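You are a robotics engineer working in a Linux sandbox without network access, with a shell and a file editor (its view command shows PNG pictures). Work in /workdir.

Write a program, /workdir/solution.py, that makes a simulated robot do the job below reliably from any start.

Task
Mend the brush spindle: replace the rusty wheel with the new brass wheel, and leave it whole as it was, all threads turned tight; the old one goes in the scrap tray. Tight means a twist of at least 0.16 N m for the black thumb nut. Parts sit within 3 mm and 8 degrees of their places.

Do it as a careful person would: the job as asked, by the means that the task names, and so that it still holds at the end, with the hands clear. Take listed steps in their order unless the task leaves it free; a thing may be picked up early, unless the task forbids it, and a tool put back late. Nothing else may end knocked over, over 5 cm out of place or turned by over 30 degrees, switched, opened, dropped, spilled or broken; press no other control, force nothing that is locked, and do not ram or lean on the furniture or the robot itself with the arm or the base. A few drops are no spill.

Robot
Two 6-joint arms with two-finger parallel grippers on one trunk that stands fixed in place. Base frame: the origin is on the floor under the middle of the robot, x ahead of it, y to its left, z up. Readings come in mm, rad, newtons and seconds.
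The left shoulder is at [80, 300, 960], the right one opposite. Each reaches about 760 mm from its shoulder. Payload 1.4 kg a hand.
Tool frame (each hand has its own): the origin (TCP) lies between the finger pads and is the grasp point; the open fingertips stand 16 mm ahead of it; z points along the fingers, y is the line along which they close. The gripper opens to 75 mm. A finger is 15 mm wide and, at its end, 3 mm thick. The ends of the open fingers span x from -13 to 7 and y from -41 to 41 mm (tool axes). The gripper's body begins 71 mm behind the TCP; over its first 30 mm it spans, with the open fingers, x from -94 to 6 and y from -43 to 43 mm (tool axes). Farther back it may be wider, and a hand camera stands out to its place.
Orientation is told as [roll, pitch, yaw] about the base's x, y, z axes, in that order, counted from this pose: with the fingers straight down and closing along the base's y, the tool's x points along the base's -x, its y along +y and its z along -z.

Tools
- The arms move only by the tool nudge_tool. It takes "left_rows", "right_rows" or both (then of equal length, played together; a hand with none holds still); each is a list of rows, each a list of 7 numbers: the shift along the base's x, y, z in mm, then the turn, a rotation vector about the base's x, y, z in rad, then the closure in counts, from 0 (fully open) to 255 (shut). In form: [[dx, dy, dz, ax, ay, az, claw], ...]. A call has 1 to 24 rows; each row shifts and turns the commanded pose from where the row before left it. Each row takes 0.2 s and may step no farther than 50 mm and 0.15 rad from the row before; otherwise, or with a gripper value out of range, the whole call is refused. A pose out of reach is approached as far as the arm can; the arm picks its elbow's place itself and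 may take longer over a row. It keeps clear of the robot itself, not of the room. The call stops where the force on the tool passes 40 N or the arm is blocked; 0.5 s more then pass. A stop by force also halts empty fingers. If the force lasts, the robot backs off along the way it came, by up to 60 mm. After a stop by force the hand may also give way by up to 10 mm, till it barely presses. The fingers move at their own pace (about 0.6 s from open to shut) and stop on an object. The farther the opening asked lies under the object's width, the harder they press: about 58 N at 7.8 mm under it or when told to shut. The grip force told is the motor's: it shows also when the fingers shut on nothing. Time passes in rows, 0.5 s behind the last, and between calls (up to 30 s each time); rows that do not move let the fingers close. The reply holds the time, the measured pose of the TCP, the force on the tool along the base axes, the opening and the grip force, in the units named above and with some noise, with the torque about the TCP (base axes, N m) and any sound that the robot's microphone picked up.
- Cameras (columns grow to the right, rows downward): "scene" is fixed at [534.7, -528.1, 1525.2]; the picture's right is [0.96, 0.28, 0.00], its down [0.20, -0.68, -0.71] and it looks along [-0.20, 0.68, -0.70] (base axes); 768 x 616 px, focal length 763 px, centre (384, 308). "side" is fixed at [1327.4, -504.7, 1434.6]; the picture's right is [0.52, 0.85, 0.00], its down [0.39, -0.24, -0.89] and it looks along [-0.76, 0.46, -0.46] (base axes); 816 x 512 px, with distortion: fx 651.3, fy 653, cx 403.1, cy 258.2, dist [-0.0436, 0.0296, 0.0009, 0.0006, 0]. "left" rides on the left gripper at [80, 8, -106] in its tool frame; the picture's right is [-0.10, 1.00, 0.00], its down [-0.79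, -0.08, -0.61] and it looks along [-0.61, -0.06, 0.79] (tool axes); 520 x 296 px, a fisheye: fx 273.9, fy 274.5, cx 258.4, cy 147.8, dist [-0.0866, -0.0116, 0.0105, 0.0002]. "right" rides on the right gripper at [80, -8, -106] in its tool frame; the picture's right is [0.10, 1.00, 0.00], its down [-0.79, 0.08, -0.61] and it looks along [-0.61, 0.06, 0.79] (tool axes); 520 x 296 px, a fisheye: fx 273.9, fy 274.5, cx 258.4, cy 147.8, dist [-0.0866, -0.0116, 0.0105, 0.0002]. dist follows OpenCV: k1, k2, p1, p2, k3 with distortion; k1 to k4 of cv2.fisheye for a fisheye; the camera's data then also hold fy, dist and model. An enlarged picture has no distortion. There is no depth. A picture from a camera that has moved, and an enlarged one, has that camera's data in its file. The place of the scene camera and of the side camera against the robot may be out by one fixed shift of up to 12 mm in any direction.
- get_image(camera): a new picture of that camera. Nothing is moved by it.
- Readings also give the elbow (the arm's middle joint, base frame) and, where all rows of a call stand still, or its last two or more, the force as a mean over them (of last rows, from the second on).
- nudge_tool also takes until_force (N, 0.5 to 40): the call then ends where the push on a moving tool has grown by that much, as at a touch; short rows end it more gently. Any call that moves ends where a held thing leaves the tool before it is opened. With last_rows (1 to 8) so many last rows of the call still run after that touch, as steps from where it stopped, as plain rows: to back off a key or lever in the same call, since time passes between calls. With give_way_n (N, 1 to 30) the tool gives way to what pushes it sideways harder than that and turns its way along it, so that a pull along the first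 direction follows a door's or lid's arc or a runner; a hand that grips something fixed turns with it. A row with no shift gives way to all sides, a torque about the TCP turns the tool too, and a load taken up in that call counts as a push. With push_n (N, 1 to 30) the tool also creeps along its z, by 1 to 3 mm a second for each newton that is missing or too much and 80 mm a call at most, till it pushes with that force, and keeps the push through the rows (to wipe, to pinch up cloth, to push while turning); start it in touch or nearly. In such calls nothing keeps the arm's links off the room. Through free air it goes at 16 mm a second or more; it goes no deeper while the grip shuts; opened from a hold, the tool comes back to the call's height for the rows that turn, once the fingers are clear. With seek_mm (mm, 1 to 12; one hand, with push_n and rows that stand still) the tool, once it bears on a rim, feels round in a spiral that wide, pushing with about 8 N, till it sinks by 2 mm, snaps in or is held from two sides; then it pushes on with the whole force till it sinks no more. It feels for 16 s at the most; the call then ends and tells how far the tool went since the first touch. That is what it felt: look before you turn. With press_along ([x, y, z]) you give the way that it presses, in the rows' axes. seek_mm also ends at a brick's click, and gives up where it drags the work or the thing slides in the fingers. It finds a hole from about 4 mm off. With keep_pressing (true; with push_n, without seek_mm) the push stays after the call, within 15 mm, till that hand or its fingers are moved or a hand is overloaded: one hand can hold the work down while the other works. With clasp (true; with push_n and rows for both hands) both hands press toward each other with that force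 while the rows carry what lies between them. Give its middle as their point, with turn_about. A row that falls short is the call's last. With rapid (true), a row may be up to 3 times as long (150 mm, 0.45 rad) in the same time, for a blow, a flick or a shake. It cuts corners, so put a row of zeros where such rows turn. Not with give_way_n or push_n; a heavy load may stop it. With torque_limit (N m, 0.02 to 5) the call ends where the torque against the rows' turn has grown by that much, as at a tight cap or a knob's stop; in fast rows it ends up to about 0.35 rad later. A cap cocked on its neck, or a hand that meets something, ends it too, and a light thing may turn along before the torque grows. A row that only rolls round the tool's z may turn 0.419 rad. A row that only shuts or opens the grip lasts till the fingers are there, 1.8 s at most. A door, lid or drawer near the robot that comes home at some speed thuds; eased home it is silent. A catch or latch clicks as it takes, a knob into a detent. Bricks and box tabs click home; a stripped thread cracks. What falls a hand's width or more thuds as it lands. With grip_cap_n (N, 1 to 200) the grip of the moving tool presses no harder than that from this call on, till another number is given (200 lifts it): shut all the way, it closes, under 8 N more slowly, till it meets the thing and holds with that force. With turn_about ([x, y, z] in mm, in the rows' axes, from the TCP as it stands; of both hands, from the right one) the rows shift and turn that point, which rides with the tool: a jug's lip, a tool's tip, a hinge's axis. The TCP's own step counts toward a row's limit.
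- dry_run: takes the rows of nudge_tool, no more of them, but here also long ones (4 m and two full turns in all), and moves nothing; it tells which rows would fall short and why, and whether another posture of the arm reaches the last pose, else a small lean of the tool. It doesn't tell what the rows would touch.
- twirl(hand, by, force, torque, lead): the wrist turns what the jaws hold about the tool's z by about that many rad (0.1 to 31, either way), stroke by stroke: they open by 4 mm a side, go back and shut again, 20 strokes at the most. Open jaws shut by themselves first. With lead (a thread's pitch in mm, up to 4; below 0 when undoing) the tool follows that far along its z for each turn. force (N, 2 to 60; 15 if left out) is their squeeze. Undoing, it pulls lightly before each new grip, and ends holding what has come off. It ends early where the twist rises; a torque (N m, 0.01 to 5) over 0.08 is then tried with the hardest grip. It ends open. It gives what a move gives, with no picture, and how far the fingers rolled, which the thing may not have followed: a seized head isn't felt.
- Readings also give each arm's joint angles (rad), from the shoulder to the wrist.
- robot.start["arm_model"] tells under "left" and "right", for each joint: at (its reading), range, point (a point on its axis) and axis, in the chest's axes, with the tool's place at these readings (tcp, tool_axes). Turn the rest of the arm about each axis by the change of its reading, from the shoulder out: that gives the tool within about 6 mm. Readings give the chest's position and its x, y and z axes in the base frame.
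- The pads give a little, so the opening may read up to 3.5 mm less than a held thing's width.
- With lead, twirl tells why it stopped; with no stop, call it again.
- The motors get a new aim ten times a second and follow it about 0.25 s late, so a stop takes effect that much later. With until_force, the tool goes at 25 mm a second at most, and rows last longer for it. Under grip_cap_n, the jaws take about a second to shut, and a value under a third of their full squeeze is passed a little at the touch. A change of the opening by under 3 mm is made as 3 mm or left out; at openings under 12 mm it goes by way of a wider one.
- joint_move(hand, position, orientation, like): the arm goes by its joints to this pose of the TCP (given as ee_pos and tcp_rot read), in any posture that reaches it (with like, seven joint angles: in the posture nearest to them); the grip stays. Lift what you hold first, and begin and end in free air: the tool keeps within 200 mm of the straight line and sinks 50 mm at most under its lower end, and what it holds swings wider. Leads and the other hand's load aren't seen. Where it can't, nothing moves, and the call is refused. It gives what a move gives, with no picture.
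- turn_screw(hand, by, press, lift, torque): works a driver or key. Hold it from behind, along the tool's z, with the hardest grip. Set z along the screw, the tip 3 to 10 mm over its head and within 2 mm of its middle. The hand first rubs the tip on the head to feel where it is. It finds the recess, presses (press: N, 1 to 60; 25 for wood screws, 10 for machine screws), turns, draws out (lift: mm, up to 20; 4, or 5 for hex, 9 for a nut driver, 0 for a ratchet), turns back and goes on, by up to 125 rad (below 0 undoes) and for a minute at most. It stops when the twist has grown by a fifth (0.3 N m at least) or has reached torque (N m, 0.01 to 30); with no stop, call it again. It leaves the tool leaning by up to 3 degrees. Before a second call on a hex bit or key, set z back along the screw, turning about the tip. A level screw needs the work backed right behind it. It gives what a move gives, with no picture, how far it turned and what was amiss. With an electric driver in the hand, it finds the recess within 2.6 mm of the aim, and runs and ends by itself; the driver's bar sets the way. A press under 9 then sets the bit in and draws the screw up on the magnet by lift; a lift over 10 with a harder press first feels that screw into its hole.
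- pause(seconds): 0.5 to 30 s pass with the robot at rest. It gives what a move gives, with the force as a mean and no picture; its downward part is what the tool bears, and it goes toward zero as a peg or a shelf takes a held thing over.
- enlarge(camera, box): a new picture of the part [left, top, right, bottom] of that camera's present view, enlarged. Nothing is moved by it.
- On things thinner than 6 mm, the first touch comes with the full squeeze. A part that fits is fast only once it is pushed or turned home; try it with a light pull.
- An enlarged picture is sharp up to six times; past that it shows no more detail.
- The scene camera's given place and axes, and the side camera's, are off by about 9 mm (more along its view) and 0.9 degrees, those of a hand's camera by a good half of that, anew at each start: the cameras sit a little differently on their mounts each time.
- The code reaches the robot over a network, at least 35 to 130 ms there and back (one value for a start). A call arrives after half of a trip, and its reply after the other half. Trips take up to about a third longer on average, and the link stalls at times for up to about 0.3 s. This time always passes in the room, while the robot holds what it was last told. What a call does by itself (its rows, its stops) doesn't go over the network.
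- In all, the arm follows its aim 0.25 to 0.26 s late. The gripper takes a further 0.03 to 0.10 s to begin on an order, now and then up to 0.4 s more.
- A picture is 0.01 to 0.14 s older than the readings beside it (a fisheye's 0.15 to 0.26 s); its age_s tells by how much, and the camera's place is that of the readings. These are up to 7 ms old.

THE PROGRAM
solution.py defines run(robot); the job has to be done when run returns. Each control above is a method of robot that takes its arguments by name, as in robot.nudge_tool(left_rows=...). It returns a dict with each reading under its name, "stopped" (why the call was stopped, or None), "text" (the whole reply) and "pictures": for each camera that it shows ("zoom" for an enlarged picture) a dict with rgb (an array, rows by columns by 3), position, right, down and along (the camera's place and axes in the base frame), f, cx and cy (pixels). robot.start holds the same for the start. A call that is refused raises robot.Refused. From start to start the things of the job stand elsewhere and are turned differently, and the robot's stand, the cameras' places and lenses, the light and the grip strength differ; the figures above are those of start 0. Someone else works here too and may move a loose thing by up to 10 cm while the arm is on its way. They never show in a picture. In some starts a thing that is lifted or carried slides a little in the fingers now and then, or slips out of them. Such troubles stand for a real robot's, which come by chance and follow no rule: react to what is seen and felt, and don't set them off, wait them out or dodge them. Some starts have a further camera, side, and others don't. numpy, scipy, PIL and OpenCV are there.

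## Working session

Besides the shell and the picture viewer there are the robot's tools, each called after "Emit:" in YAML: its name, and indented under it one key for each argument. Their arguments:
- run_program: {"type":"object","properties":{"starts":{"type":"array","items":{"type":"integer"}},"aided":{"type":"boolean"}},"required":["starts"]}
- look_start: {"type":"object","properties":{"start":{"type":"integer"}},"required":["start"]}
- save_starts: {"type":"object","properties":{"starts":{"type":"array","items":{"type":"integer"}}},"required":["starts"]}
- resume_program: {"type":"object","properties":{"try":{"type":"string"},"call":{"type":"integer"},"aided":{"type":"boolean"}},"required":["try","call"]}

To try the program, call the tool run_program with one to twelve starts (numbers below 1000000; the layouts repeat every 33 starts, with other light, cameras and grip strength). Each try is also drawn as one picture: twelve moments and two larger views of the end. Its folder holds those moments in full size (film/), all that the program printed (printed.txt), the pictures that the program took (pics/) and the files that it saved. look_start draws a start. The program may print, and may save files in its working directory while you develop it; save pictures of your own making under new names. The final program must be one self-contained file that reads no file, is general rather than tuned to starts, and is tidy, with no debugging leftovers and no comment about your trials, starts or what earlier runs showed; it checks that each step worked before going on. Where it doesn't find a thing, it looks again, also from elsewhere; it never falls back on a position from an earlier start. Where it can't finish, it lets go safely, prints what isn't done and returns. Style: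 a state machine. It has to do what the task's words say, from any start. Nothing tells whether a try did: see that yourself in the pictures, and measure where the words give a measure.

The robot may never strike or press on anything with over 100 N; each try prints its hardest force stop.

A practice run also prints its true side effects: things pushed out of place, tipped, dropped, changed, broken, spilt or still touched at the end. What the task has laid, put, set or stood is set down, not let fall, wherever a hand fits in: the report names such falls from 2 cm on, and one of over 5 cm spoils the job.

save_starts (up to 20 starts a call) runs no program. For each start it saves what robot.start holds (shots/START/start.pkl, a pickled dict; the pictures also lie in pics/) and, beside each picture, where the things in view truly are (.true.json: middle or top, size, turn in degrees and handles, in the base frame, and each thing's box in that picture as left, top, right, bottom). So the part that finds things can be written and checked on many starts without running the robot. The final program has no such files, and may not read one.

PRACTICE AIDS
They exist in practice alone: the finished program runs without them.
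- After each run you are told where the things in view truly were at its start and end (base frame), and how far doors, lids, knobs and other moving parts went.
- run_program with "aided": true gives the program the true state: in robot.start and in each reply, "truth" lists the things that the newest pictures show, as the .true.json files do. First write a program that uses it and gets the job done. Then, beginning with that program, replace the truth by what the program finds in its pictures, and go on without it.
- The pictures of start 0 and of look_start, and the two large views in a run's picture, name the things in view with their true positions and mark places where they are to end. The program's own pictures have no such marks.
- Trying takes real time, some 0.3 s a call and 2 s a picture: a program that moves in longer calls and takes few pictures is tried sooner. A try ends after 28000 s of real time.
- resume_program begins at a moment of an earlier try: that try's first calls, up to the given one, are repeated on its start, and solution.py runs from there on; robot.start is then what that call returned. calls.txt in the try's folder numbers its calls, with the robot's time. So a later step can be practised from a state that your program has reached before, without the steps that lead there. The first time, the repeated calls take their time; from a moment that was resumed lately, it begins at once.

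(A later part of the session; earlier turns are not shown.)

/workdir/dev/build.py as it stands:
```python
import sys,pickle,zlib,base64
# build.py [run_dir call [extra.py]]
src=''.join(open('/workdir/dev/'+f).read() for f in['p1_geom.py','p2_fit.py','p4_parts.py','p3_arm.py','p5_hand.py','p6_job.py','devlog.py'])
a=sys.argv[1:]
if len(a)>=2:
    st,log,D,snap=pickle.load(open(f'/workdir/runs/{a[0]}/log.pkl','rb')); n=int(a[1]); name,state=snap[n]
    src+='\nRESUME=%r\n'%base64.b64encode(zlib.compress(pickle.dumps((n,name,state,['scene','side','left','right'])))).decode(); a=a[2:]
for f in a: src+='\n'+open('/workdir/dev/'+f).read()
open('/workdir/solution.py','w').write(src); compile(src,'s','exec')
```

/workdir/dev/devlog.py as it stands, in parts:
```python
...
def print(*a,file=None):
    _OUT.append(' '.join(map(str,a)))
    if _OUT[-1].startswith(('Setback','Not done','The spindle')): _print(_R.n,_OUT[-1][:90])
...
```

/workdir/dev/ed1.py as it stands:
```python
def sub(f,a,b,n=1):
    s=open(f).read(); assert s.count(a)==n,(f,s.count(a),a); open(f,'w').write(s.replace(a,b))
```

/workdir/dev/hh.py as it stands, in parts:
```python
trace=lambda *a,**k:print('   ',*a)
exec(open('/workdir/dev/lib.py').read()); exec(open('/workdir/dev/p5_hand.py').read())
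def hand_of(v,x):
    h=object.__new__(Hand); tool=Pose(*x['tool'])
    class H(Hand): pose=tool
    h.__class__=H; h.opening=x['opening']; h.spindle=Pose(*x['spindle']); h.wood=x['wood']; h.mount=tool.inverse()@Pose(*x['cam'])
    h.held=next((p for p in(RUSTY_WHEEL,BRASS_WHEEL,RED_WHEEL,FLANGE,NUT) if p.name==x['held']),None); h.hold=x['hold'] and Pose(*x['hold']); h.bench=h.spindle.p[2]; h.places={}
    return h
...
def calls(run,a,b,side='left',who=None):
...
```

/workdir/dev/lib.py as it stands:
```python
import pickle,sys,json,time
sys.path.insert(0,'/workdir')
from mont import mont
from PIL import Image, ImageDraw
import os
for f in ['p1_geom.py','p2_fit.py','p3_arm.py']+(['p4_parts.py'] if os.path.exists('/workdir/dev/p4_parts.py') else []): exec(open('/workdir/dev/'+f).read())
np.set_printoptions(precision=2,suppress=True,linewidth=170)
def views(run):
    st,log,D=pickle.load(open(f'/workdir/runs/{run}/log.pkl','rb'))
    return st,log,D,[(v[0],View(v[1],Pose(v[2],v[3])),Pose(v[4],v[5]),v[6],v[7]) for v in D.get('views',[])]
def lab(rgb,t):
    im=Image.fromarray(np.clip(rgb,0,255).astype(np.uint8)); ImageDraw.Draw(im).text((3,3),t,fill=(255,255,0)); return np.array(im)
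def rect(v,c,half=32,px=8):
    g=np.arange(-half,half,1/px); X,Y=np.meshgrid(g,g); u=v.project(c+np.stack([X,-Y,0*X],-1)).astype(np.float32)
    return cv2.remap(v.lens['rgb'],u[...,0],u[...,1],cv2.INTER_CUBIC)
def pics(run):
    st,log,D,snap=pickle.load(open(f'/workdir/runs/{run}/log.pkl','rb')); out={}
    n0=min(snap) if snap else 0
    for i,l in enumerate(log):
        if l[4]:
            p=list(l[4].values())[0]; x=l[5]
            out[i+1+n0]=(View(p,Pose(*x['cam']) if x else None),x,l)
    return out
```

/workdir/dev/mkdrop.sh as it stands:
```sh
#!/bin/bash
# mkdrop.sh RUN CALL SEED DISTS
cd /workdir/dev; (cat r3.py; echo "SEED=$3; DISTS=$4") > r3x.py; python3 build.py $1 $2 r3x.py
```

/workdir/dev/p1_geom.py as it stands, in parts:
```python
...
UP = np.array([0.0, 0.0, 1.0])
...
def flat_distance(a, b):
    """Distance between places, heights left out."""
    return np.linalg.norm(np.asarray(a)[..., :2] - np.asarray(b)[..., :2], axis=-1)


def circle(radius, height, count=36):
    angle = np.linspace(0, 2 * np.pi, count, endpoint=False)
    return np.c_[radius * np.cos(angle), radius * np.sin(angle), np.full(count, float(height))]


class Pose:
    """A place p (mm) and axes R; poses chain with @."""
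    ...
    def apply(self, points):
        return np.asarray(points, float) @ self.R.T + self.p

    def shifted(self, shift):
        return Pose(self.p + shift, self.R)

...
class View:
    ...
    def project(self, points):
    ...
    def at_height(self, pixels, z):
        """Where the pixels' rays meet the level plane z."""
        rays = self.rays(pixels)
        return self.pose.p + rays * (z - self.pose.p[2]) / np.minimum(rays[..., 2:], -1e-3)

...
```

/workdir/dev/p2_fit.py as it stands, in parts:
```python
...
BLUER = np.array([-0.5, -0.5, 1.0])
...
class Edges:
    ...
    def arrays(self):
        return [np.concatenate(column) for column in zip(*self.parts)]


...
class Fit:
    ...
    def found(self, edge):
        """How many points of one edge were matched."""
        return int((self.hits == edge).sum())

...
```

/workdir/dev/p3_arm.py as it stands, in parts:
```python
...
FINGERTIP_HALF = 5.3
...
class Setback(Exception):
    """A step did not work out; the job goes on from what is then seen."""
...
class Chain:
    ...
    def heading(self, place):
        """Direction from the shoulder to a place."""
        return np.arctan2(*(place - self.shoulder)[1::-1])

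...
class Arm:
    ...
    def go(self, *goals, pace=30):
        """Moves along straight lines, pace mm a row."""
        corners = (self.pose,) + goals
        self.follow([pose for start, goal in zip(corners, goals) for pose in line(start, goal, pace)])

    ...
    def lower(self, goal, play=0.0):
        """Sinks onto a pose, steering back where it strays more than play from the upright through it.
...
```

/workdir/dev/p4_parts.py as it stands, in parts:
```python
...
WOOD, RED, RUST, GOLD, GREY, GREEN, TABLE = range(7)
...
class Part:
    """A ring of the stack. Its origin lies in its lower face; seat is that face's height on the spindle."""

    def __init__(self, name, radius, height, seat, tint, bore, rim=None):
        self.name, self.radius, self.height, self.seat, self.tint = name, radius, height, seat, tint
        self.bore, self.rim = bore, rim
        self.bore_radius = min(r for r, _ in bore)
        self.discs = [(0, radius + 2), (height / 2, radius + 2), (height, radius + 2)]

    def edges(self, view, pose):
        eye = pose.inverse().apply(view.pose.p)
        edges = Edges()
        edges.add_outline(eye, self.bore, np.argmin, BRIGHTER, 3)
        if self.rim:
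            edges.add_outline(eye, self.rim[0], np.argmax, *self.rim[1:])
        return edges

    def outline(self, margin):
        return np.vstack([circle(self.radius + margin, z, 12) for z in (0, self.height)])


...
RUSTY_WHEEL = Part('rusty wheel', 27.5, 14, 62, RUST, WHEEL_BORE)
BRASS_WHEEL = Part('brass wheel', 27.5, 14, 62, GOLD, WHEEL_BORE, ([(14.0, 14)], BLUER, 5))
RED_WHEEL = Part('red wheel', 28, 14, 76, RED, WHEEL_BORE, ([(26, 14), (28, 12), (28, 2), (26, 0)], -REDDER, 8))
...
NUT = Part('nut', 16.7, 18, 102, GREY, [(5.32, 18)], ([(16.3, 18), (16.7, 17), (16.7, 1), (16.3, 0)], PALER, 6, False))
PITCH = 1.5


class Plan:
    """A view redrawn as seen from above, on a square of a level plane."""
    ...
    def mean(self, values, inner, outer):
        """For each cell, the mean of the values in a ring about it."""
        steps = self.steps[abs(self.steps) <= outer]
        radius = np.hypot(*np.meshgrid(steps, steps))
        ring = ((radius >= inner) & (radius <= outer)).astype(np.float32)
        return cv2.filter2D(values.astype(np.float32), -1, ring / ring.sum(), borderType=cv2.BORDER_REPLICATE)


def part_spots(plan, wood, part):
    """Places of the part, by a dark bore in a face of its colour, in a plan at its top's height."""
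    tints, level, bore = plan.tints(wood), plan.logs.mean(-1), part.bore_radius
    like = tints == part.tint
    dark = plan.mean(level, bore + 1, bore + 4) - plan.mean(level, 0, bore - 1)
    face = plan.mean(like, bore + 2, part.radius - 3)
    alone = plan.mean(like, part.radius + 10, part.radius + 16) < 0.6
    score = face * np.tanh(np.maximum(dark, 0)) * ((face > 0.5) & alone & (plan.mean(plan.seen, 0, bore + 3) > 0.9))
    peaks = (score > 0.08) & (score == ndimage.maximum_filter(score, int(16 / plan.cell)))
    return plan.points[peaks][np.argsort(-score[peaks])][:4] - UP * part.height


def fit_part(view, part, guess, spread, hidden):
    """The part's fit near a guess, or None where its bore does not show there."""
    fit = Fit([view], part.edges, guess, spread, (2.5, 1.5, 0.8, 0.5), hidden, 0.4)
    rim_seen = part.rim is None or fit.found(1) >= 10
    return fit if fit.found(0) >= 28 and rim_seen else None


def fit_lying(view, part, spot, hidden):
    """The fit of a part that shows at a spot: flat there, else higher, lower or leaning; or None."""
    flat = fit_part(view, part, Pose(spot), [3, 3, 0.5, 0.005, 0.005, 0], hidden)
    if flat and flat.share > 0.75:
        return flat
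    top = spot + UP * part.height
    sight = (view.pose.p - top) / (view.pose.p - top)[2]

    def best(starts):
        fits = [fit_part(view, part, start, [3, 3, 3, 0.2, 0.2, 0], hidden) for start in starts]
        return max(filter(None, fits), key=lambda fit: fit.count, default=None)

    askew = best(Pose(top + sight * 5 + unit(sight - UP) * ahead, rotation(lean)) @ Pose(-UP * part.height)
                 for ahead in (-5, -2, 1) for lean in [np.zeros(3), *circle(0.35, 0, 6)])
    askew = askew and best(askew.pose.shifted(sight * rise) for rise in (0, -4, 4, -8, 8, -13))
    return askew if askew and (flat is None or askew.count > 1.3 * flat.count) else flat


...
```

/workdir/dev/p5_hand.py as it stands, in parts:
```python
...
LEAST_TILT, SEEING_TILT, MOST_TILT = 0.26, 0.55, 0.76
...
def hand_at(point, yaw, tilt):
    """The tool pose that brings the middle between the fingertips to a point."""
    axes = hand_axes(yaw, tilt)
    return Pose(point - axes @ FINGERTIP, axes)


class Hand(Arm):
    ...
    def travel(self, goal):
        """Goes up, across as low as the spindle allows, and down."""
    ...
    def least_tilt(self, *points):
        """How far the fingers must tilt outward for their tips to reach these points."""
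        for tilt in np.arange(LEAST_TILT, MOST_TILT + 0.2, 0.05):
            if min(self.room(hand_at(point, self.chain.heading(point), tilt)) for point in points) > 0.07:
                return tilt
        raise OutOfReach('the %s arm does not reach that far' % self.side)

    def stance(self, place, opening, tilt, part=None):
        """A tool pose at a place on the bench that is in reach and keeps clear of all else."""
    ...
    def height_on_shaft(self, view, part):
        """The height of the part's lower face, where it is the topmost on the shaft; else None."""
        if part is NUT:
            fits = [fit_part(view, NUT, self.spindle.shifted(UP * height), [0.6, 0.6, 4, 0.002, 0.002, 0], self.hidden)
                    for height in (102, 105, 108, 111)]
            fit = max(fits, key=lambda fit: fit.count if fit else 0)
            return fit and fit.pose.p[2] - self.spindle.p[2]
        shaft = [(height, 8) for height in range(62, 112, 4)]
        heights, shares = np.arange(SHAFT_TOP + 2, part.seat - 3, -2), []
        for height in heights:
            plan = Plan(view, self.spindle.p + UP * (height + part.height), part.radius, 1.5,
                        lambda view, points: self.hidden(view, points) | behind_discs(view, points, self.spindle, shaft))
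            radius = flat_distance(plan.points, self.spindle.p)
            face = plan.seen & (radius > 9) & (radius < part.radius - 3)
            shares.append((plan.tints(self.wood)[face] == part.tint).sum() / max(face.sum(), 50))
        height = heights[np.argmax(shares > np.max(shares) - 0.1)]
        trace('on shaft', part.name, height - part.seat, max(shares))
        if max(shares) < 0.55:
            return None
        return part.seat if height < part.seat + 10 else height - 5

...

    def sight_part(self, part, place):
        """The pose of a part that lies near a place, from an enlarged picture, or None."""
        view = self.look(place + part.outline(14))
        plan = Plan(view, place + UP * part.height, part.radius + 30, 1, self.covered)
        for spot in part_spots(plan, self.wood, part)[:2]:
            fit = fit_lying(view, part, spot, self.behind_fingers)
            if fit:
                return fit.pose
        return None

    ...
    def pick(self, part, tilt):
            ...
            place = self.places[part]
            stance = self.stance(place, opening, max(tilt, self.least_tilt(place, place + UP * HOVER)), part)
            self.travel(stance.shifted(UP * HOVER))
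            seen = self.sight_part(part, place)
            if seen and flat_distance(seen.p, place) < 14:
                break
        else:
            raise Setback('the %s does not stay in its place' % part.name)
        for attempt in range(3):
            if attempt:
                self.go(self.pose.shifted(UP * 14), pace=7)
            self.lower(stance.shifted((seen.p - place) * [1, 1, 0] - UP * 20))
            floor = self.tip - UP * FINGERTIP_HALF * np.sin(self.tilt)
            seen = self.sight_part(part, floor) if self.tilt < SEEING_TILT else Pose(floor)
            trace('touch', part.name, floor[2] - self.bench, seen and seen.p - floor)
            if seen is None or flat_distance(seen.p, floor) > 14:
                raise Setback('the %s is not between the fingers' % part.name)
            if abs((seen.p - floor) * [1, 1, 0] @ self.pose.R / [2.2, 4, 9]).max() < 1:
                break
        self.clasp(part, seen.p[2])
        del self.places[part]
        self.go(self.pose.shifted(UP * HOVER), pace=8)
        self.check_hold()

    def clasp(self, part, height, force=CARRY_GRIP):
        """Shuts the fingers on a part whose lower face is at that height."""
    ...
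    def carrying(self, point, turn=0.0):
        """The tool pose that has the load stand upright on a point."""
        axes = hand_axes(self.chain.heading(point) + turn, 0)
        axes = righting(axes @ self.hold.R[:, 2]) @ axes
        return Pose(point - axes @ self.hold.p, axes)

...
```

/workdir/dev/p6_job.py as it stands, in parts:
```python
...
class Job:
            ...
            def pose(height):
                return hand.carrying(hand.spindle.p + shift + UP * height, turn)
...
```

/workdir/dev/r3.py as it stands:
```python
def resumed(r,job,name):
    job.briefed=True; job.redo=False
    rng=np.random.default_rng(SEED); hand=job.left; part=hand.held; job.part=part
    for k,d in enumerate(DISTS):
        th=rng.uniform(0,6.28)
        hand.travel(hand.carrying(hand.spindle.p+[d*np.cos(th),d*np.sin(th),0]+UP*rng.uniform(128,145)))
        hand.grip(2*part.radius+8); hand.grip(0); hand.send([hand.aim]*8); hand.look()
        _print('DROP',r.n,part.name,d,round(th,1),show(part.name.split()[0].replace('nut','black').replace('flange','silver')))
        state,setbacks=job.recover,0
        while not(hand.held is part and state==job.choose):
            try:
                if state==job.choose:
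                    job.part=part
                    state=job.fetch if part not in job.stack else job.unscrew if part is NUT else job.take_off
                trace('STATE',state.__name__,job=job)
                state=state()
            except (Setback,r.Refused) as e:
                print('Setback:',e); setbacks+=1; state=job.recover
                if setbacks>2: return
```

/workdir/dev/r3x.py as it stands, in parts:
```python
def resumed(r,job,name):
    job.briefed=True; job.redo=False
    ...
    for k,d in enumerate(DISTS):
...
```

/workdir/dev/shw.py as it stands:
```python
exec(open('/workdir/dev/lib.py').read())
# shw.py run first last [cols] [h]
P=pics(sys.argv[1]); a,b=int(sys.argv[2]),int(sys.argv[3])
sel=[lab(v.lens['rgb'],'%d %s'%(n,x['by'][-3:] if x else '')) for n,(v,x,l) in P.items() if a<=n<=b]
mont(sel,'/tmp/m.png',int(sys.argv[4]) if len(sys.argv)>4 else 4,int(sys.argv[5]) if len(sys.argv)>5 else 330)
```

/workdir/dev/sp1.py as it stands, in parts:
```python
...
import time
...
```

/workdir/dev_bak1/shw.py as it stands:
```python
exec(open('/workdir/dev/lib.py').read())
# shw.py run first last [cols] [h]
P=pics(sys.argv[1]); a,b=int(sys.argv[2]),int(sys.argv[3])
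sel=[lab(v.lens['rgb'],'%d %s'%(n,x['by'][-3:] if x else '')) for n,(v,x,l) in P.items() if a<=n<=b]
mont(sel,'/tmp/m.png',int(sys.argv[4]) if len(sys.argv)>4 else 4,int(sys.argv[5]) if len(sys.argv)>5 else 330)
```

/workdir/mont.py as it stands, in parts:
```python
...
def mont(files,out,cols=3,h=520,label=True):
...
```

View /tmp/m.png

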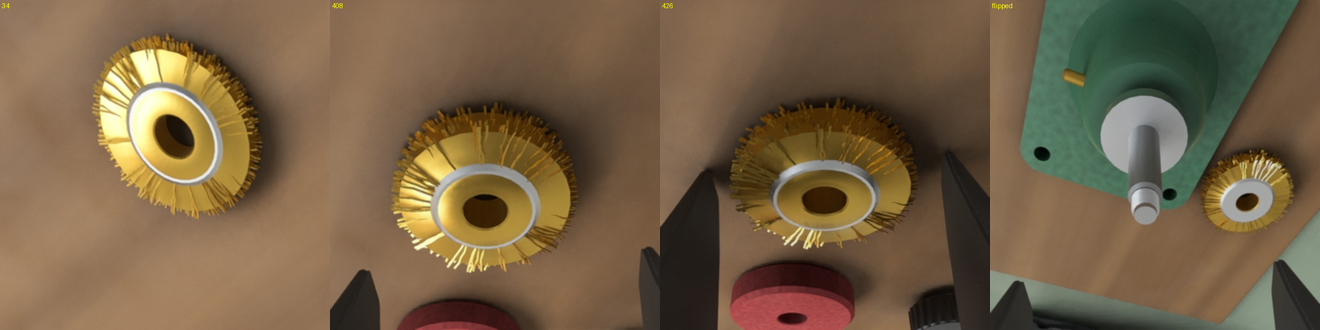

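```bash
cd /workdir/dev; cp p4_parts.py /tmp/p4_old.py; cp p5_hand.py /tmp/p5_old.py; python3 - <<'E'
from ed1 import sub
sub('p4_parts.py','''    """A ring of the stack. Its origin lies in its lower face; seat is that face's height on the spindle."""

    def __init__(self, name, radius, height, seat, tint, bore, rim=None):
        self.name, self.radius, self.height, self.seat, self.tint = name, radius, height, seat, tint
        self.bore, self.rim = bore, rim
''','''    """A ring of the stack. Its origin lies in its lower face; seat is that face's height on the spindle.

    Outside the radius hub both its faces have its tint."""

    def __init__(self, name, radius, height, seat, tint, bore, rim=None, hub=8.5):
        self.name, self.radius, self.height, self.seat, self.tint = name, radius, height, seat, tint
        self.bore, self.rim, self.hub = bore, rim, hub
''')
sub('p4_parts.py',"([(14.0, 14)], BLUER, 5))","([(14.0, 14)], BLUER, 5), 17)")
sub('p4_parts.py',"face = plan.mean(like, bore + 2, part.radius - 3)","face = plan.mean(like, part.hub, part.radius - 3)")
sub('p4_parts.py',"rim_seen = part.rim is None or fit.found(1) >= 10","rim_seen = part.tint in (RUST, GOLD) or fit.found(1) >= 10")
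sub('p5_hand.py',"(radius > 9) & (radius < part.radius - 3)","(radius > part.hub) & (radius < part.radius - 3)")
E
cat > sp4.py <<'E'
exec(open('/workdir/dev/hh.py').read())
import glob
trace=lambda *a,**k:print(*a[2:],end=' | ')
for d in sorted(glob.glob('/workdir/runs/01[78]_*')):
  run=os.path.basename(d); P=pics(run)
  for n,(v,x,l) in P.items():
    if x and 'track_spindle' in x['by'] and 'mount' in x['by'] and x['held'] is None and [t for k,t in x['truth'].items() if k.startswith('red')][0]['centre'][2]<800:
        h=hand_of(v,x); print(run[4:],end=' '); h.height_on_shaft(v,BRASS_WHEEL)
    if x and x['by'][-3:-1]==['lookouts','look'] or (x and 'lookouts' in x['by'] and n<45):
        if n<45:
            h=hand_of(v,x); T=[t for k,t in x['truth'].items() if k.startswith('brass')][0]; S=[t for k,t in x['truth'].items() if k.startswith('green')][0]
            true=np.array(T['centre'])-np.array(S['centre'])+h.spindle.p
            sp=part_spots(Plan(v,v.pose.p*[1,1,0]+UP*(h.bench+14),450,1.5,h.covered),h.wood,BRASS_WHEEL); print([int(flat_distance(s,true)) for s in sp],end='')
  print()
for n in (465,470,473,484,489):
    v,x,l=pics('023_start20')[n]; h=hand_of(v,x); print([s.round() for s in part_spots(Plan(v,v.pose.p*[1,1,0]+UP*(h.bench+14),450,1.5,h.covered),h.wood,BRASS_WHEEL)])
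E
python3 sp4.py | sed 's/\(0\.[0-9][0-9]\)[0-9]*/\1/g' | cut -c1-150
```

```text
[][5, 462, 423, 430][565, 545, 485]start10 2.0 0.77 | 
[2][7, 302, 302, 321][435, 324, 350, 446]start11 2.0 0.70 | 
[1][3, 448, 433, 407][549, 526, 476, 489]start14 0.0 0.82 | 
[3][5, 497, 488, 465][592, 517, 577, 551]start15 0.0 0.84 | 
[0][6, 417, 411, 426][]start16 2.0 0.77 | 
[4][4, 422, 431, 413][547, 475, 500, 522]start17 0.0 0.78 | 
[3][7, 410, 400, 398][544, 536]start18 2.0 0.79 | 
[][6, 421, 390, 397][530, 450, 506, 473]start19 0.0 0.83 | 
[3][5, 453, 474, 408][544, 471, 505, 427]
[4][6, 435][562, 498, 545, 531]start7 2.0 0.72 | 
[3][7, 421][509, 442, 489, 467]start8 0.0 0.82 | 
[3][3, 257, 260, 307][5, 375, 353, 295]start9 2.0 0.82 | 
[][5, 416][547, 525, 467]start20 2.0 0.84 | 
[2][3, 370, 344][469, 391, 427, 412]start21 0.0 0.81 | 
[5][4, 455, 475, 409][543, 470, 523, 495]start22 0.0 0.88 | 
[2][6, 311, 308, 317][440, 403, 362, 387]start23 2.0 0.76 | 
[][2, 385, 390, 381][]start25 2.0 0.79 | 
[][4, 337, 344][466, 354, 435, 383]start26 0.0 0.71 | 
[3][6, 370, 362][494, 488]start27 0.0 0.75 | 
[4][6, 383, 399, 408][513, 444, 475, 494]start28 0.0 0.80 | 
[][2, 411, 382, 379][516, 430, 494, 401]start29 0.0 0.79 | 
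[4, 453][4, 446, 396, 414][530, 411, 532]start30 0.0 0.84 | 
[4][5, 468, 451][582, 508, 552, 526]start31 0.0 0.88 | 
[][7, 428, 437, 439][577, 499, 556, 469]start32 2.0 0.70 | 
[array([594., 187., 744.])]
[array([591., 192., 744.])]
[array([589., -81., 744.]), array([573., -88., 744.]), array([636., -73., 744.])]
[array([ 582., -103.,  744.]), array([591., -56., 744.])]
[array([ 562., -139.,  744.]), array([ 623., -197.,  744.]), array([ 611., -113.,  744.]), array([ 587., -133.,  744.])]
```

```bash
cd /workdir/dev; ./mkdrop.sh 018_start20 441 4 "[4,70,85,55,8,40,20,95]"
```

```text
(no output)
```

Emit:
resume_program:
  try: "018_start20"
  call: 441
  aided: true

```text
start 20: the program ran to its end; ended at 663 s after 110 calls; force stops 0; side effects: none; picture: runs/024_start20/film.png
truly, at the start (base frame, mm): brass wheel middle [303.0, 240.0, 756.0], turned -40.0 degrees; red scouring wheel middle [516.0, 156.0, 832.0], turned -45.0 degrees; silver clamp flange middle [516.0, 156.0, 845.0], turned -45.0 degrees; black thumb nut middle [516.0, 156.0, 860.0], turned -45.0 degrees; rusty wheel middle [516.0, 156.0, 818.0], turned -45.0 degrees; scrap tray top [634.0, -145.0, 744.0], turned -45.0 degrees; dark hardboard middle [435.0, 202.0, 744.0], turned -45.0 degrees; green brush spindle middle [516.0, 156.0, 804.0], turned -45.0 degrees; brush spindle leaflet middle [680.0, 432.0, 873.0], turned -38.0 degrees; teal t-shirt middle [233.0, 605.0, 779.0], its own corners (two of the hem, then the upper outer ends) [[282.0, 595.0, 745.0], [228.0, 596.0, 745.0], [172.0, 706.0, 745.0], [238.0, 652.0, 745.0]], the middle of its top edge [226.0, 643.0, 802.0], 16% lying open
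truly, at the end (base frame, mm): brass wheel middle [583.0, 148.0, 768.0], turned -35.0 degrees; red scouring wheel middle [378.0, 199.0, 756.0], turned -45.0 degrees; silver clamp flange middle [489.0, 303.0, 755.0], turned -27.0 degrees; black thumb nut middle [414.0, 263.0, 758.0], turned 30.0 degrees; rusty wheel middle [629.0, -150.0, 751.0], turned -84.0 degrees; scrap tray top [634.0, -145.0, 744.0], turned -45.0 degrees; scrap tray middle [634.0, -145.0, 751.0], turned -45.0 degrees; green brush spindle middle [516.0, 156.0, 804.0], turned -45.0 degrees; dark hardboard middle [435.0, 202.0, 744.0], turned -45.0 degrees; folded grey t-shirt middle [791.0, -5.0, 771.0], turned -44.0 degrees; folded grey t-shirt middle [795.0, -12.0, 750.0], turned -46.0 degrees; funnel middle [509.0, -580.0, 872.0], turned -5.0 degrees
DROP 447 brass wheel 4 5.9 [('brass', [678.0, 276.0, 747.0], -21.0, 0)]
DROP 511 brass wheel 70 6.1 [('brass', [583.0, 148.0, 768.0], -35.0, 0)]
525 Setback: the left arm does not reach that far
538 Setback: the left arm does not reach that far
551 Setback: the left hand finds no stance
```

```bash
cd /workdir/dev; tail -9 ../runs/024_start20/trace.txt | cut -c1-130; python3 shw.py 024_start20 519 532 5 260
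```

```text
   533 track 61 1.0 [-0.71 -0.59  0.57] [0.49 0.4  0.47]
   533 on shaft brass wheel 38.0 0.28
== 537 t=643 fetch [] None [([583.0, 148.0, 768.0], -35.0, 0)]
Setback: the left arm does not reach that far
== 538 t=646 recover [] None [([583.0, 148.0, 768.0], -35.0, 0)]
   546 track 60 1.0 [-0.31 -0.74  0.56] [0.5  0.41 0.48]
   546 on shaft brass wheel 36.0 0.28
== 550 t=659 fetch [] None [([583.0, 148.0, 768.0], -35.0, 0)]
Setback: the left hand finds no stance
```

View /tmp/m.png

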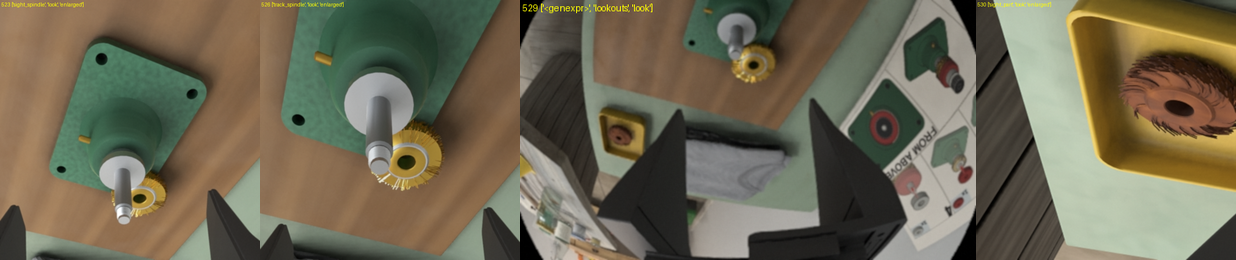

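```bash
cd /workdir/dev; cat > sp5.py <<'E'
exec(open('/workdir/dev/hh.py').read())
out=[];part=BRASS_WHEEL
for run,ns in (('024_start20',(530,542,554)),('023_start20',(466,467,474,475,476,480,481,485,486,490)),('018_start29',(34,35,36,40,41,42))):
  P=pics(run)
  for n in ns:
    if n not in P: n=min(P,key=lambda k:abs(k-n)+100*('sight_part' not in P[k][1]['by']))
    v,x,l=P[n]; h=hand_of(v,x); c=v.at_height(v.size/2,h.bench+7)+UP*7
    plan=Plan(v,c,part.radius+30,1,h.covered); sp=part_spots(plan,h.wood,part)[:2]
    im=v.lens['rgb'].copy()
    for s in sp:
        for u in v.project(s+circle(part.bore_radius,part.height,16)): cv2.circle(im,tuple(map(int,u)),1,(0,255,255),-1)
        f=fit_lying(v,part,s,h.behind_fingers)
        if f:
            print(run,n,f.found(0),f.found(1),f.pose.p-s,np.degrees(f.pose.lean))
            for u in v.project(f.pose.apply(part.edges(v,f.pose).arrays()[0])): cv2.circle(im,tuple(map(int,u)),1,(0,255,0),-1)
            out.append(lab(im,str(n)))
mont(out[:5],'/tmp/m.png',5,260)
E
python3 sp5.py
```

```text
024_start20 530 32 8 [-4.93 11.89  7.05] 21.558154206904515
024_start20 556 35 4 [-7.25 10.45  9.35] 21.28376029754009
023_start20 466 30 1 [-5.89  4.92  6.03] 19.15273933016409
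023_start20 467 29 1 [-6.19  4.52  6.22] 19.599228806899376
023_start20 476 30 4 [-0.25 -5.67 -1.95] 19.503827284995044
023_start20 480 30 2 [-6.02 -0.97  5.81] 13.747106489014163
023_start20 481 31 4 [2.56 1.77 2.05] 20.028064331846426
023_start20 486 28 3 [-5.18  1.1   1.73] 21.2742123081625
023_start20 490 28 1 [-5.71  3.62  2.4 ] 17.001553397990005
023_start20 490 30 0 [-15.13   9.23  13.05] 24.43237952999684
```

View /tmp/m.png

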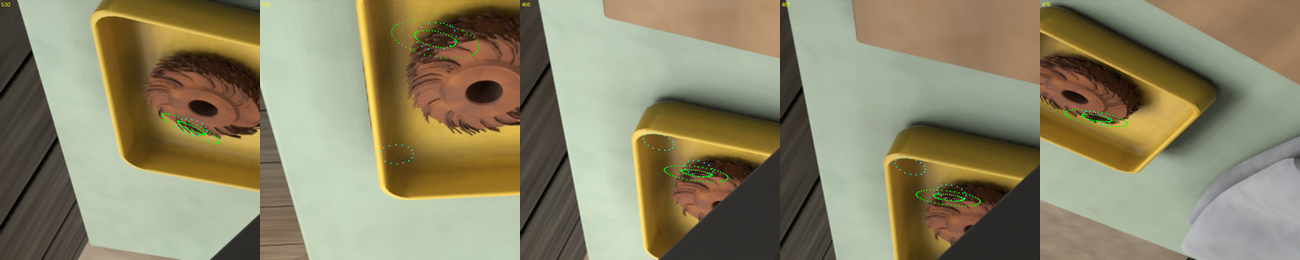

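```bash
cd /workdir/dev; python3 - <<'E'
from ed1 import sub
sub('p4_parts.py','''    rim_seen = part.tint in (RUST, GOLD) or fit.found(1) >= 10
    return fit if fit.found(0) >= 28 and rim_seen else None
''','''    backed = part.rim is None or fit.found(1) >= 10 or (part.tint == GOLD and fit.found(0) >= WHOLE_BORE)
    return fit if fit.found(0) >= PART_BORE and backed else None
''')
sub('p4_parts.py','''    return askew if askew and (flat is None or askew.count > 1.3 * flat.count) else flat
''','''    better = askew and askew.found(0) >= WHOLE_BORE and (flat is None or askew.count > 1.3 * flat.count)
    return askew if better else flat
''')
sub('p4_parts.py','''PITCH = 1.5
''','''PITCH = 1.5
# How many of a bore's 48 edge points show where it is partly, and where it is wholly seen.
PART_BORE, WHOLE_BORE = 28, 40
''')
E
python3 sp5.py 2>&1 | tail -3 | cut -c1-100; python3 sp1.py 023_start20 brass 0 1 ; python3 sp3.py '01[78]_*' | grep -v None | cut -c1-130 | tail; ./mkdrop.sh 018_start20 441 4 "[4,70,85,55,8,40,20,95]"
```

```text
    W=Image.new('RGB',(max(sum(i.width for i in r) for r in rows),h*len(rows)))
                       ~~~^^^^^^^^^^^^^^^^^^^^^^^^^^^^^^^^^^^^^^^
ValueError: max() iterable argument is empty
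017_start9 483 red wheel pick 1 (48, 46, array([-3.7, -0.9, -2. ]), 0)
360
```

Emit:
resume_program:
  try: "018_start20"
  call: 441
  aided: true

```text
start 20: the program ran to its end; ended at 578 s after 32 calls; force stops 0; side effects: bs wheel is still touched; picture: runs/025_start20/film.png
truly, at the start (base frame, mm): brass wheel middle [303.0, 240.0, 756.0], turned -40.0 degrees; red scouring wheel middle [516.0, 156.0, 832.0], turned -45.0 degrees; silver clamp flange middle [516.0, 156.0, 845.0], turned -45.0 degrees; black thumb nut middle [516.0, 156.0, 860.0], turned -45.0 degrees; rusty wheel middle [516.0, 156.0, 818.0], turned -45.0 degrees; scrap tray top [634.0, -145.0, 744.0], turned -45.0 degrees; dark hardboard middle [435.0, 202.0, 744.0], turned -45.0 degrees; green brush spindle middle [516.0, 156.0, 804.0], turned -45.0 degrees; brush spindle leaflet middle [680.0, 432.0, 873.0], turned -38.0 degrees; teal t-shirt middle [233.0, 605.0, 779.0], its own corners (two of the hem, then the upper outer ends) [[282.0, 595.0, 745.0], [228.0, 596.0, 745.0], [172.0, 706.0, 745.0], [238.0, 652.0, 745.0]], the middle of its top edge [226.0, 643.0, 802.0], 16% lying open
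truly, at the end (base frame, mm): brass wheel middle [511.0, 158.0, 893.0], turned -45.0 degrees; red scouring wheel middle [378.0, 199.0, 756.0], turned -45.0 degrees; silver clamp flange middle [489.0, 303.0, 755.0], turned -27.0 degrees; black thumb nut middle [414.0, 263.0, 758.0], turned 30.0 degrees; rusty wheel middle [629.0, -150.0, 751.0], turned -84.0 degrees; scrap tray top [634.0, -145.0, 744.0], turned -45.0 degrees; green brush spindle middle [516.0, 156.0, 804.0], turned -45.0 degrees; dark hardboard middle [435.0, 202.0, 744.0], turned -45.0 degrees; brush spindle leaflet middle [680.0, 432.0, 873.0], turned -38.0 degrees; folded grey t-shirt middle [791.0, -5.0, 771.0], turned -44.0 degrees; scrap tray middle [634.0, -145.0, 751.0], turned -45.0 degrees; folded grey t-shirt middle [795.0, -12.0, 750.0], turned -46.0 degrees; funnel middle [509.0, -580.0, 872.0], turned -5.0 degrees
DROP 447 brass wheel 4 5.9 [('brass', [516.0, 156.0, 818.0], -45.0, 0)]
^^^^^^^^^^^^^^^^^^^^^^^^^^^^^^^^^^^^^^^^^^^^^^^^^^
  File "solution.py", line 687, in follow
    raise Setback('the %s arm does not reach' % self.side)
<run_path>.Setback: the left arm does not reach
```

```bash
cd /workdir/dev; python3 - <<'E'
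from ed1 import sub
sub('r3.py',"hand.travel(hand.carrying(hand.spindle.p+[d*np.cos(th),d*np.sin(th),0]+UP*rng.uniform(128,145)))",
"pt=hand.spindle.p+[d*np.cos(th),d*np.sin(th),0]+UP*rng.uniform(133,150); hand.travel(hand_at(pt,hand.chain.heading(pt),max(hand.least_tilt(pt),np.pi-hand.hold.lean)))")
E
./mkdrop.sh 018_start20 441 4 "[70,70,85,55,8,40,20,95,60,30]"
```

```text
(no output)
```

Emit:
resume_program:
  try: "018_start20"
  call: 441
  aided: true

```text
start 20: the program ran to its end; ended at 663 s after 117 calls; force stops 0; side effects: none; picture: runs/026_start20/film.png
truly, at the start (base frame, mm): brass wheel middle [303.0, 240.0, 756.0], turned -40.0 degrees; red scouring wheel middle [516.0, 156.0, 832.0], turned -45.0 degrees; silver clamp flange middle [516.0, 156.0, 845.0], turned -45.0 degrees; black thumb nut middle [516.0, 156.0, 860.0], turned -45.0 degrees; rusty wheel middle [516.0, 156.0, 818.0], turned -45.0 degrees; scrap tray top [634.0, -145.0, 744.0], turned -45.0 degrees; dark hardboard middle [435.0, 202.0, 744.0], turned -45.0 degrees; green brush spindle middle [516.0, 156.0, 804.0], turned -45.0 degrees; brush spindle leaflet middle [680.0, 432.0, 873.0], turned -38.0 degrees; teal t-shirt middle [233.0, 605.0, 779.0], its own corners (two of the hem, then the upper outer ends) [[282.0, 595.0, 745.0], [228.0, 596.0, 745.0], [172.0, 706.0, 745.0], [238.0, 652.0, 745.0]], the middle of its top edge [226.0, 643.0, 802.0], 16% lying open
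truly, at the end (base frame, mm): brass wheel middle [632.0, 91.0, 756.0], turned 144.0 degrees; red scouring wheel middle [378.0, 199.0, 756.0], turned -45.0 degrees; silver clamp flange middle [489.0, 303.0, 755.0], turned -27.0 degrees; black thumb nut middle [414.0, 263.0, 758.0], turned 30.0 degrees; rusty wheel middle [629.0, -150.0, 751.0], turned -84.0 degrees; scrap tray top [634.0, -145.0, 744.0], turned -45.0 degrees; green brush spindle middle [516.0, 156.0, 804.0], turned -45.0 degrees; folded grey t-shirt middle [791.0, -5.0, 771.0], turned -44.0 degrees; folded grey t-shirt middle [795.0, -12.0, 750.0], turned -46.0 degrees; dark hardboard middle [435.0, 202.0, 744.0], turned -45.0 degrees; scrap tray middle [634.0, -145.0, 751.0], turned -45.0 degrees; brush spindle leaflet middle [680.0, 432.0, 873.0], turned -38.0 degrees; funnel middle [509.0, -580.0, 872.0], turned -5.0 degrees
DROP 447 brass wheel 70 5.9 [('brass', [632.0, 91.0, 756.0], 144.0, 180)]
484 Setback: the brass wheel is not between the fingers
522 Setback: the brass wheel is not between the fingers
558 Setback: the brass wheel is not between the fingers
```

```bash
cd /workdir/dev; grep -E 'touch' ../runs/026_start20/trace.txt | cut -c1-130; python3 shw.py 026_start20 462 484 5 260; python3 - <<'E'
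exec(open('hh.py').read())
calls('026_start20',466,484,who='brass')
E
```

```text
   484 touch brass wheel 10.8 None
   522 touch brass wheel 5.17 None
   558 touch brass wheel 3.32 None
466 enlarge 
467 1 [0. 0. 0. 0. 0. 0.] -> [517.1, 150.6, 937.3] [ -1. -14. -16.] F [-1.8, 0.5, -0.5] op 70.6  [([632.0, 91.0, 756.0], 144.0, 180)]
468 dry_run every row is in reach
469 12 [ 109.79  -63.98 -124.09   -0.06   -0.31    0.36] -> [623.9, 86.8, 805.1] [ -2. -31.   5.] F [1.8, -0.8, -0.4] op 70.6  [([632.0, 91.0, 756.0], 144.0, 180)]
470 enlarge 
471 1 [ 4.38 -2.1  -3.   -0.   -0.01  0.  ] -> [631.3, 83.6, 809.2] [ -3. -32.   6.] F [-6.8, 2.7, -1.2] op 70.6  [([632.0, 91.0, 756.0], 144.0, 180)]
472 1 [-0.23 -0.12 -3.    0.    0.   -0.  ] -> [631.6, 83.4, 806.9] [ -3. -32.   6.] F [-5.0, 2.5, 0.4] op 70.6  [([632.0, 91.0, 756.0], 144.0, 180)]
473 1 [-0.41 -0.   -3.    0.    0.   -0.  ] -> [629.3, 84.6, 799.3] [ -3. -31.   5.] F [7.2, -2.2, -1.3] op 70.6  [([632.0, 91.0, 756.0], 144.0, 180)]
474 1 [ 1.08 -0.76 -3.   -0.   -0.   -0.  ] -> [630.4, 84.5, 799.4] [ -3. -31.   5.] F [-3.0, 0.7, 0.3] op 70.6  [([632.0, 91.0, 756.0], 144.0, 180)]
475 1 [ 0.41 -0.69 -3.    0.   -0.   -0.  ] -> [632.2, 82.9, 798.1] [ -3. -32.   5.] F [-1.2, 0.4, -0.4] op 70.6  [([632.0, 91.0, 756.0], 144.0, 180)]
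476 1 [-0.7   0.27 -3.    0.    0.    0.  ] -> [628.1, 84.6, 786.3] [ -2. -31.   5.] F [7.8, -2.8, -1.1] op 70.6  [([632.0, 91.0, 756.0], 144.0, 180)]
477 1 [ 1.92 -0.82 -3.   -0.   -0.01 -0.  ] -> [635.1, 81.1, 794.8] [ -3. -32.   6.] F [-5.2, 2.7, 1.0] op 70.6  [([632.0, 91.0, 756.0], 144.0, 180)]
478 1 [-2.47  1.35 -3.    0.    0.01  0.  ] -> [627.5, 84.3, 779.8] [ -2. -31.   5.] F [7.2, -2.8, -0.8] op 70.6  [([632.0, 91.0, 756.0], 144.0, 180)]
479 1 [ 2.35 -0.67 -3.   -0.   -0.01  0.  ] -> [635.1, 82.0, 788.9] [ -3. -32.   6.] F [-4.2, 2.4, 0.2] op 70.6  [([632.0, 91.0, 756.0], 144.0, 180)]
480 1 [-2.37  0.78 -3.    0.    0.01 -0.  ] -> [629.3, 84.1, 774.2] [ -3. -31.   5.] F [3.5, -1.5, 2.3] op 70.5  [([632.0, 91.0, 756.0], 144.0, 180)]
481 1 [ 1.32 -0.56 -3.   -0.   -0.   -0.  ] -> [629.1, 84.2, 774.0] [ -3. -31.   5.] F [-1.4, 0.8, -0.6] op 70.6  [([632.0, 91.0, 756.0], 144.0, 180)]
482 1 [ 1.46 -0.63 -3.   -0.   -0.   -0.  ] -> [633.9, 81.6, 773.1] [ -3. -32.   5.] F [9.8, -3.6, -0.8] op 70.6  [([632.0, 91.0, 756.0], 144.0, 180)]
483 1 [-1.47  0.93 -3.    0.    0.    0.  ] -> [633.6, 82.3, 773.1] [ -3. -32.   5.] F [-0.7, 0.9, 0.9] op 70.5  [([632.0, 91.0, 756.0], 144.0, 180)]
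484 1 [-1.29  0.52 -3.    0.    0.   -0.  ] -> [633.3, 82.2, 773.2] [ -3. -32.   5.] F [2.5, -2.1, 3.4] op 70.5  [([632.0, 91.0, 756.0], 144.0, 180)]
```

View /tmp/m.png

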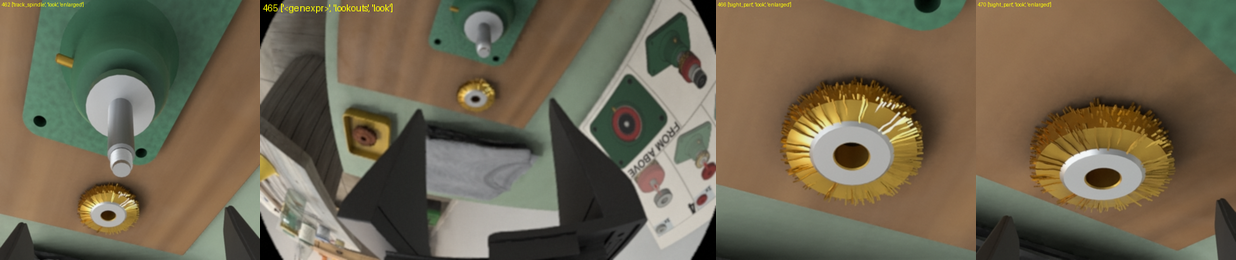

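```bash
cd /workdir/dev; grep -h touch ../runs/01[678]_*/trace.txt | sed 's/ wheel//' | awk '{print $4}' | sort -n | awk '{a[NR]=$1} END{print NR,a[1],a[int(NR*.05)],a[int(NR*.5)],a[int(NR*.95)],a[NR-2],a[NR-1],a[NR]}'; python3 - <<'E'
from ed1 import sub
sub('p5_hand.py','''        for attempt in range(3):
            if attempt:
                self.go(self.pose.shifted(UP * 14), pace=7)
            self.lower(stance.shifted((seen.p - place) * [1, 1, 0] - UP * 20))
            floor = self.tip - UP * FINGERTIP_HALF * np.sin(self.tilt)
            seen = self.sight_part(part, floor) if self.tilt < SEEING_TILT else Pose(floor)
            trace('touch', part.name, floor[2] - self.bench, seen and seen.p - floor)
            if seen is None or flat_distance(seen.p, floor) > 14:
                raise Setback('the %s is not between the fingers' % part.name)
            if abs((seen.p - floor) * [1, 1, 0] @ self.pose.R / [2.2, 4, 9]).max() < 1:
                break
        self.clasp(part, seen.p[2])
''','''        centre = seen.p
        for attempt in range(3):
            if attempt:
                self.go(self.pose.shifted(UP * 14), pace=7)
            self.lower(stance.shifted((centre - place) * [1, 1, 0] - UP * 20))
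            floor = self.tip - UP * FINGERTIP_HALF * np.sin(self.tilt)
            close = self.tilt < SEEING_TILT and self.sight_part(part, floor)
            centre = close.p if close else np.r_[centre[:2], floor[2]]
            trace('touch', part.name, floor[2] - self.bench, centre - floor, bool(close))
            if flat_distance(centre, floor) > 14:
                raise Setback('the %s is not between the fingers' % part.name)
            centred = abs((centre - floor) * [1, 1, 0] @ self.pose.R / [2.2, 4, 9]).max() < 1
            if centred and floor[2] < seen.p[2] + 6.5:
                break
        self.clasp(part, centre[2])
''')
E
./mkdrop.sh 018_start20 441 4 "[70,70,85,55,8,40,20,95,60,30]"
```

```text
201 -2.06 -0.63 1.26 2.56 3.13 3.19 3.21
```

Emit:
resume_program:
  try: "018_start20"
  call: 441
  aided: true

```text
start 20: the program ran to its end; ended at 1390 s after 804 calls; force stops 0; side effects: bs wheel is still touched; bs wheel was dropped, not set down; picture: runs/027_start20/film.png
truly, at the start (base frame, mm): brass wheel middle [303.0, 240.0, 756.0], turned -40.0 degrees; red scouring wheel middle [516.0, 156.0, 832.0], turned -45.0 degrees; silver clamp flange middle [516.0, 156.0, 845.0], turned -45.0 degrees; black thumb nut middle [516.0, 156.0, 860.0], turned -45.0 degrees; rusty wheel middle [516.0, 156.0, 818.0], turned -45.0 degrees; scrap tray top [634.0, -145.0, 744.0], turned -45.0 degrees; dark hardboard middle [435.0, 202.0, 744.0], turned -45.0 degrees; green brush spindle middle [516.0, 156.0, 804.0], turned -45.0 degrees; brush spindle leaflet middle [680.0, 432.0, 873.0], turned -38.0 degrees; teal t-shirt middle [233.0, 605.0, 779.0], its own corners (two of the hem, then the upper outer ends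) [[282.0, 595.0, 745.0], [228.0, 596.0, 745.0], [172.0, 706.0, 745.0], [238.0, 652.0, 745.0]], the middle of its top edge [226.0, 643.0, 802.0], 16% lying open
truly, at the end (base frame, mm): brass wheel middle [530.0, 367.0, 785.0], turned 62.0 degrees; red scouring wheel middle [358.0, 198.0, 756.0], turned -30.0 degrees; silver clamp flange middle [489.0, 303.0, 755.0], turned -27.0 degrees; black thumb nut middle [413.0, 265.0, 758.0], turned 26.0 degrees; rusty wheel middle [629.0, -150.0, 751.0], turned -84.0 degrees; scrap tray top [634.0, -145.0, 744.0], turned -45.0 degrees; brush spindle leaflet middle [681.0, 433.0, 873.0], turned -39.0 degrees; dark hardboard middle [435.0, 202.0, 744.0], turned -45.0 degrees; green brush spindle middle [516.0, 156.0, 804.0], turned -45.0 degrees; teal t-shirt middle [233.0, 605.0, 779.0], its own corners (two of the hem, then the upper outer ends) [[282.0, 595.0, 745.0], [228.0, 596.0, 745.0], [172.0, 706.0, 745.0], [238.0, 652.0, 745.0]], the middle of its top edge [226.0, 643.0, 802.0], 16% lying open; funnel middle [509.0, -580.0, 872.0], turned -5.0 degrees; white wash basket middle [219.0, 608.0, 777.0], turned -45.0 degrees
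DROP 447 brass wheel 70 5.9 [('brass', [600.0, 115.0, 763.0], -51.0, 15)]
DROP 541 brass wheel 70 6.1 [('brass', [614.0, 100.0, 756.0], -91.0, 0)]
DROP 601 brass wheel 85 3.8 [('brass', [436.0, 105.0, 756.0], -48.0, 0)]
DROP 660 brass wheel 55 5.0 [('brass', [538.0, 71.0, 765.0], -44.0, 20)]
DROP 724 brass wheel 8 5.5 [('brass', [530.0, -6.0, 756.0], 129.0, 180)]
745 Setback: the left arm stopped short: it is held up
DROP 818 brass wheel 40 5.7 [('brass', [607.0, 97.0, 756.0], -30.0, 0)]
872 Setback: the left arm stopped short: stopped in row 6 (left hand): the held thing left the
DROP 934 brass wheel 20 2.7 [('brass', [427.0, 215.0, 756.0], 20.0, 0)]
997 Setback: the fingers missed the brass wheel
DROP 1044 brass wheel 95 6.2 [('brass', [652.0, 153.0, 756.0], -55.0, 0)]
DROP 1104 brass wheel 60 6.1 [('brass', [607.0, 136.0, 764.0], -9.0, 17)]
DROP 1195 brass wheel 30 1.1 [('brass', [535.0, 368.0, 752.0], 62.0, 170)]
```

```bash
cd /workdir/dev; grep -E 'touch|hold|Setback|stopped' ../runs/027_start20/trace.txt | cut -c1-110; python3 - <<'E'
exec(open('hh.py').read())
calls('027_start20',740,746,who='brass')
E
```

```text
   509 touch brass wheel 1.57 [-3.36 -1.    5.5 ] True
   521 touch brass wheel 2.42 [-2.89 -1.94  5.42] True
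   531 touch brass wheel 4.24 [-3.48 -0.33  3.74] True
   535 hold brass wheel 31 12 [-3.87 -0.63  0.71] 1.21
   579 touch brass wheel 3.01 [-4.63  4.62  0.15] True
   591 touch brass wheel 2.77 [-0.32  1.94  0.04] True
   595 hold brass wheel 38 42 [-0.42  1.17 -0.91] 1.61
   638 touch brass wheel 3.43 [-3.38 -0.5  -0.11] True
   650 touch brass wheel 2.83 [-1.49 -0.81 -0.14] True
   654 hold brass wheel 41 48 [-0.1  -0.08 -1.43] 1.17
   714 touch brass wheel 2.13 [-0.43  0.8   0.  ] False
   718 hold brass wheel not seen
Setback: the left arm stopped short: it is held up
   784 touch brass wheel 3.3 [-5.24  3.98 -0.05] True
   795 touch brass wheel 7.69 [-6.71  5.51  0.18] True
   808 touch brass wheel 3.95 [ 2.33 -1.43 -0.01] True
   812 hold brass wheel not seen
   869 touch brass wheel 2.87 [-2.51  0.99  0.  ] False
   !! stopped 872 stopped in row 6 (left hand): the held thing left the tool; the commanded pose is now the me
Setback: the left arm stopped short: stopped in row 6 (left hand): the held thing left the tool; the commanded
   911 touch brass wheel 6.27 [-7.31 10.48 -0.01] True
   924 touch brass wheel 3.07 [-2.57 -1.94  0.11] True
   928 hold brass wheel 40 47 [ 1.56 -3.75 -1.64] 1.14
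   970 touch brass wheel 13.57 [-6.05 -2.77 -9.21] True
   982 touch brass wheel 13.71 [ -0.    -1.33 -10.09] True
   994 touch brass wheel 13.83 [ -0.3    0.3  -10.23] True
Setback: the fingers missed the brass wheel
   1034 touch brass wheel 2.57 [-2.16 -0.71 -0.3 ] True
   1038 hold brass wheel 46 48 [-0.23 -0.43 -1.55] 1.01
   1082 touch brass wheel 2.08 [-3.22  0.64 -2.12] True
   1095 touch brass wheel 5.6 [-0.89  0.51 -5.87] True
   1099 hold brass wheel 42 48 [-2.07  1.62  1.23] 0.88
   1173 touch brass wheel 2.08 [-2.76  1.73  6.53] True
   1185 touch brass wheel 3.29 [-1.86  1.03  4.85] True
   1189 hold brass wheel 45 40 [-2.32  0.94  0.31] 17.48
   1241 touch brass wheel 1.2 [-0.63 -0.92  0.  ] False
   1245 hold brass wheel 41 2 [-4.92 -1.05  0.31] 9.15
740 enlarge 
741 dry_run every row is in reach
742 7 [-61.21  14.1   24.27   0.02   0.08  -0.01] -> [454.2, 170.7, 930.3] [ -1. -13. -16.] F [1.2, -1.1, -0.2] op 75.0  [([530.0, -6.0, 756.0], 129.0, 180)]
743 get_image 
744 enlarge 
745 1 [0. 0. 0. 0. 0. 0.] -> [454.0, 170.8, 930.2] [ -1. -13. -16.] F [0.5, 0.6, 0.2] op 71.0  [([530.0, -6.0, 756.0], 129.0, 180)]
746 dry_run every row is in reach
```

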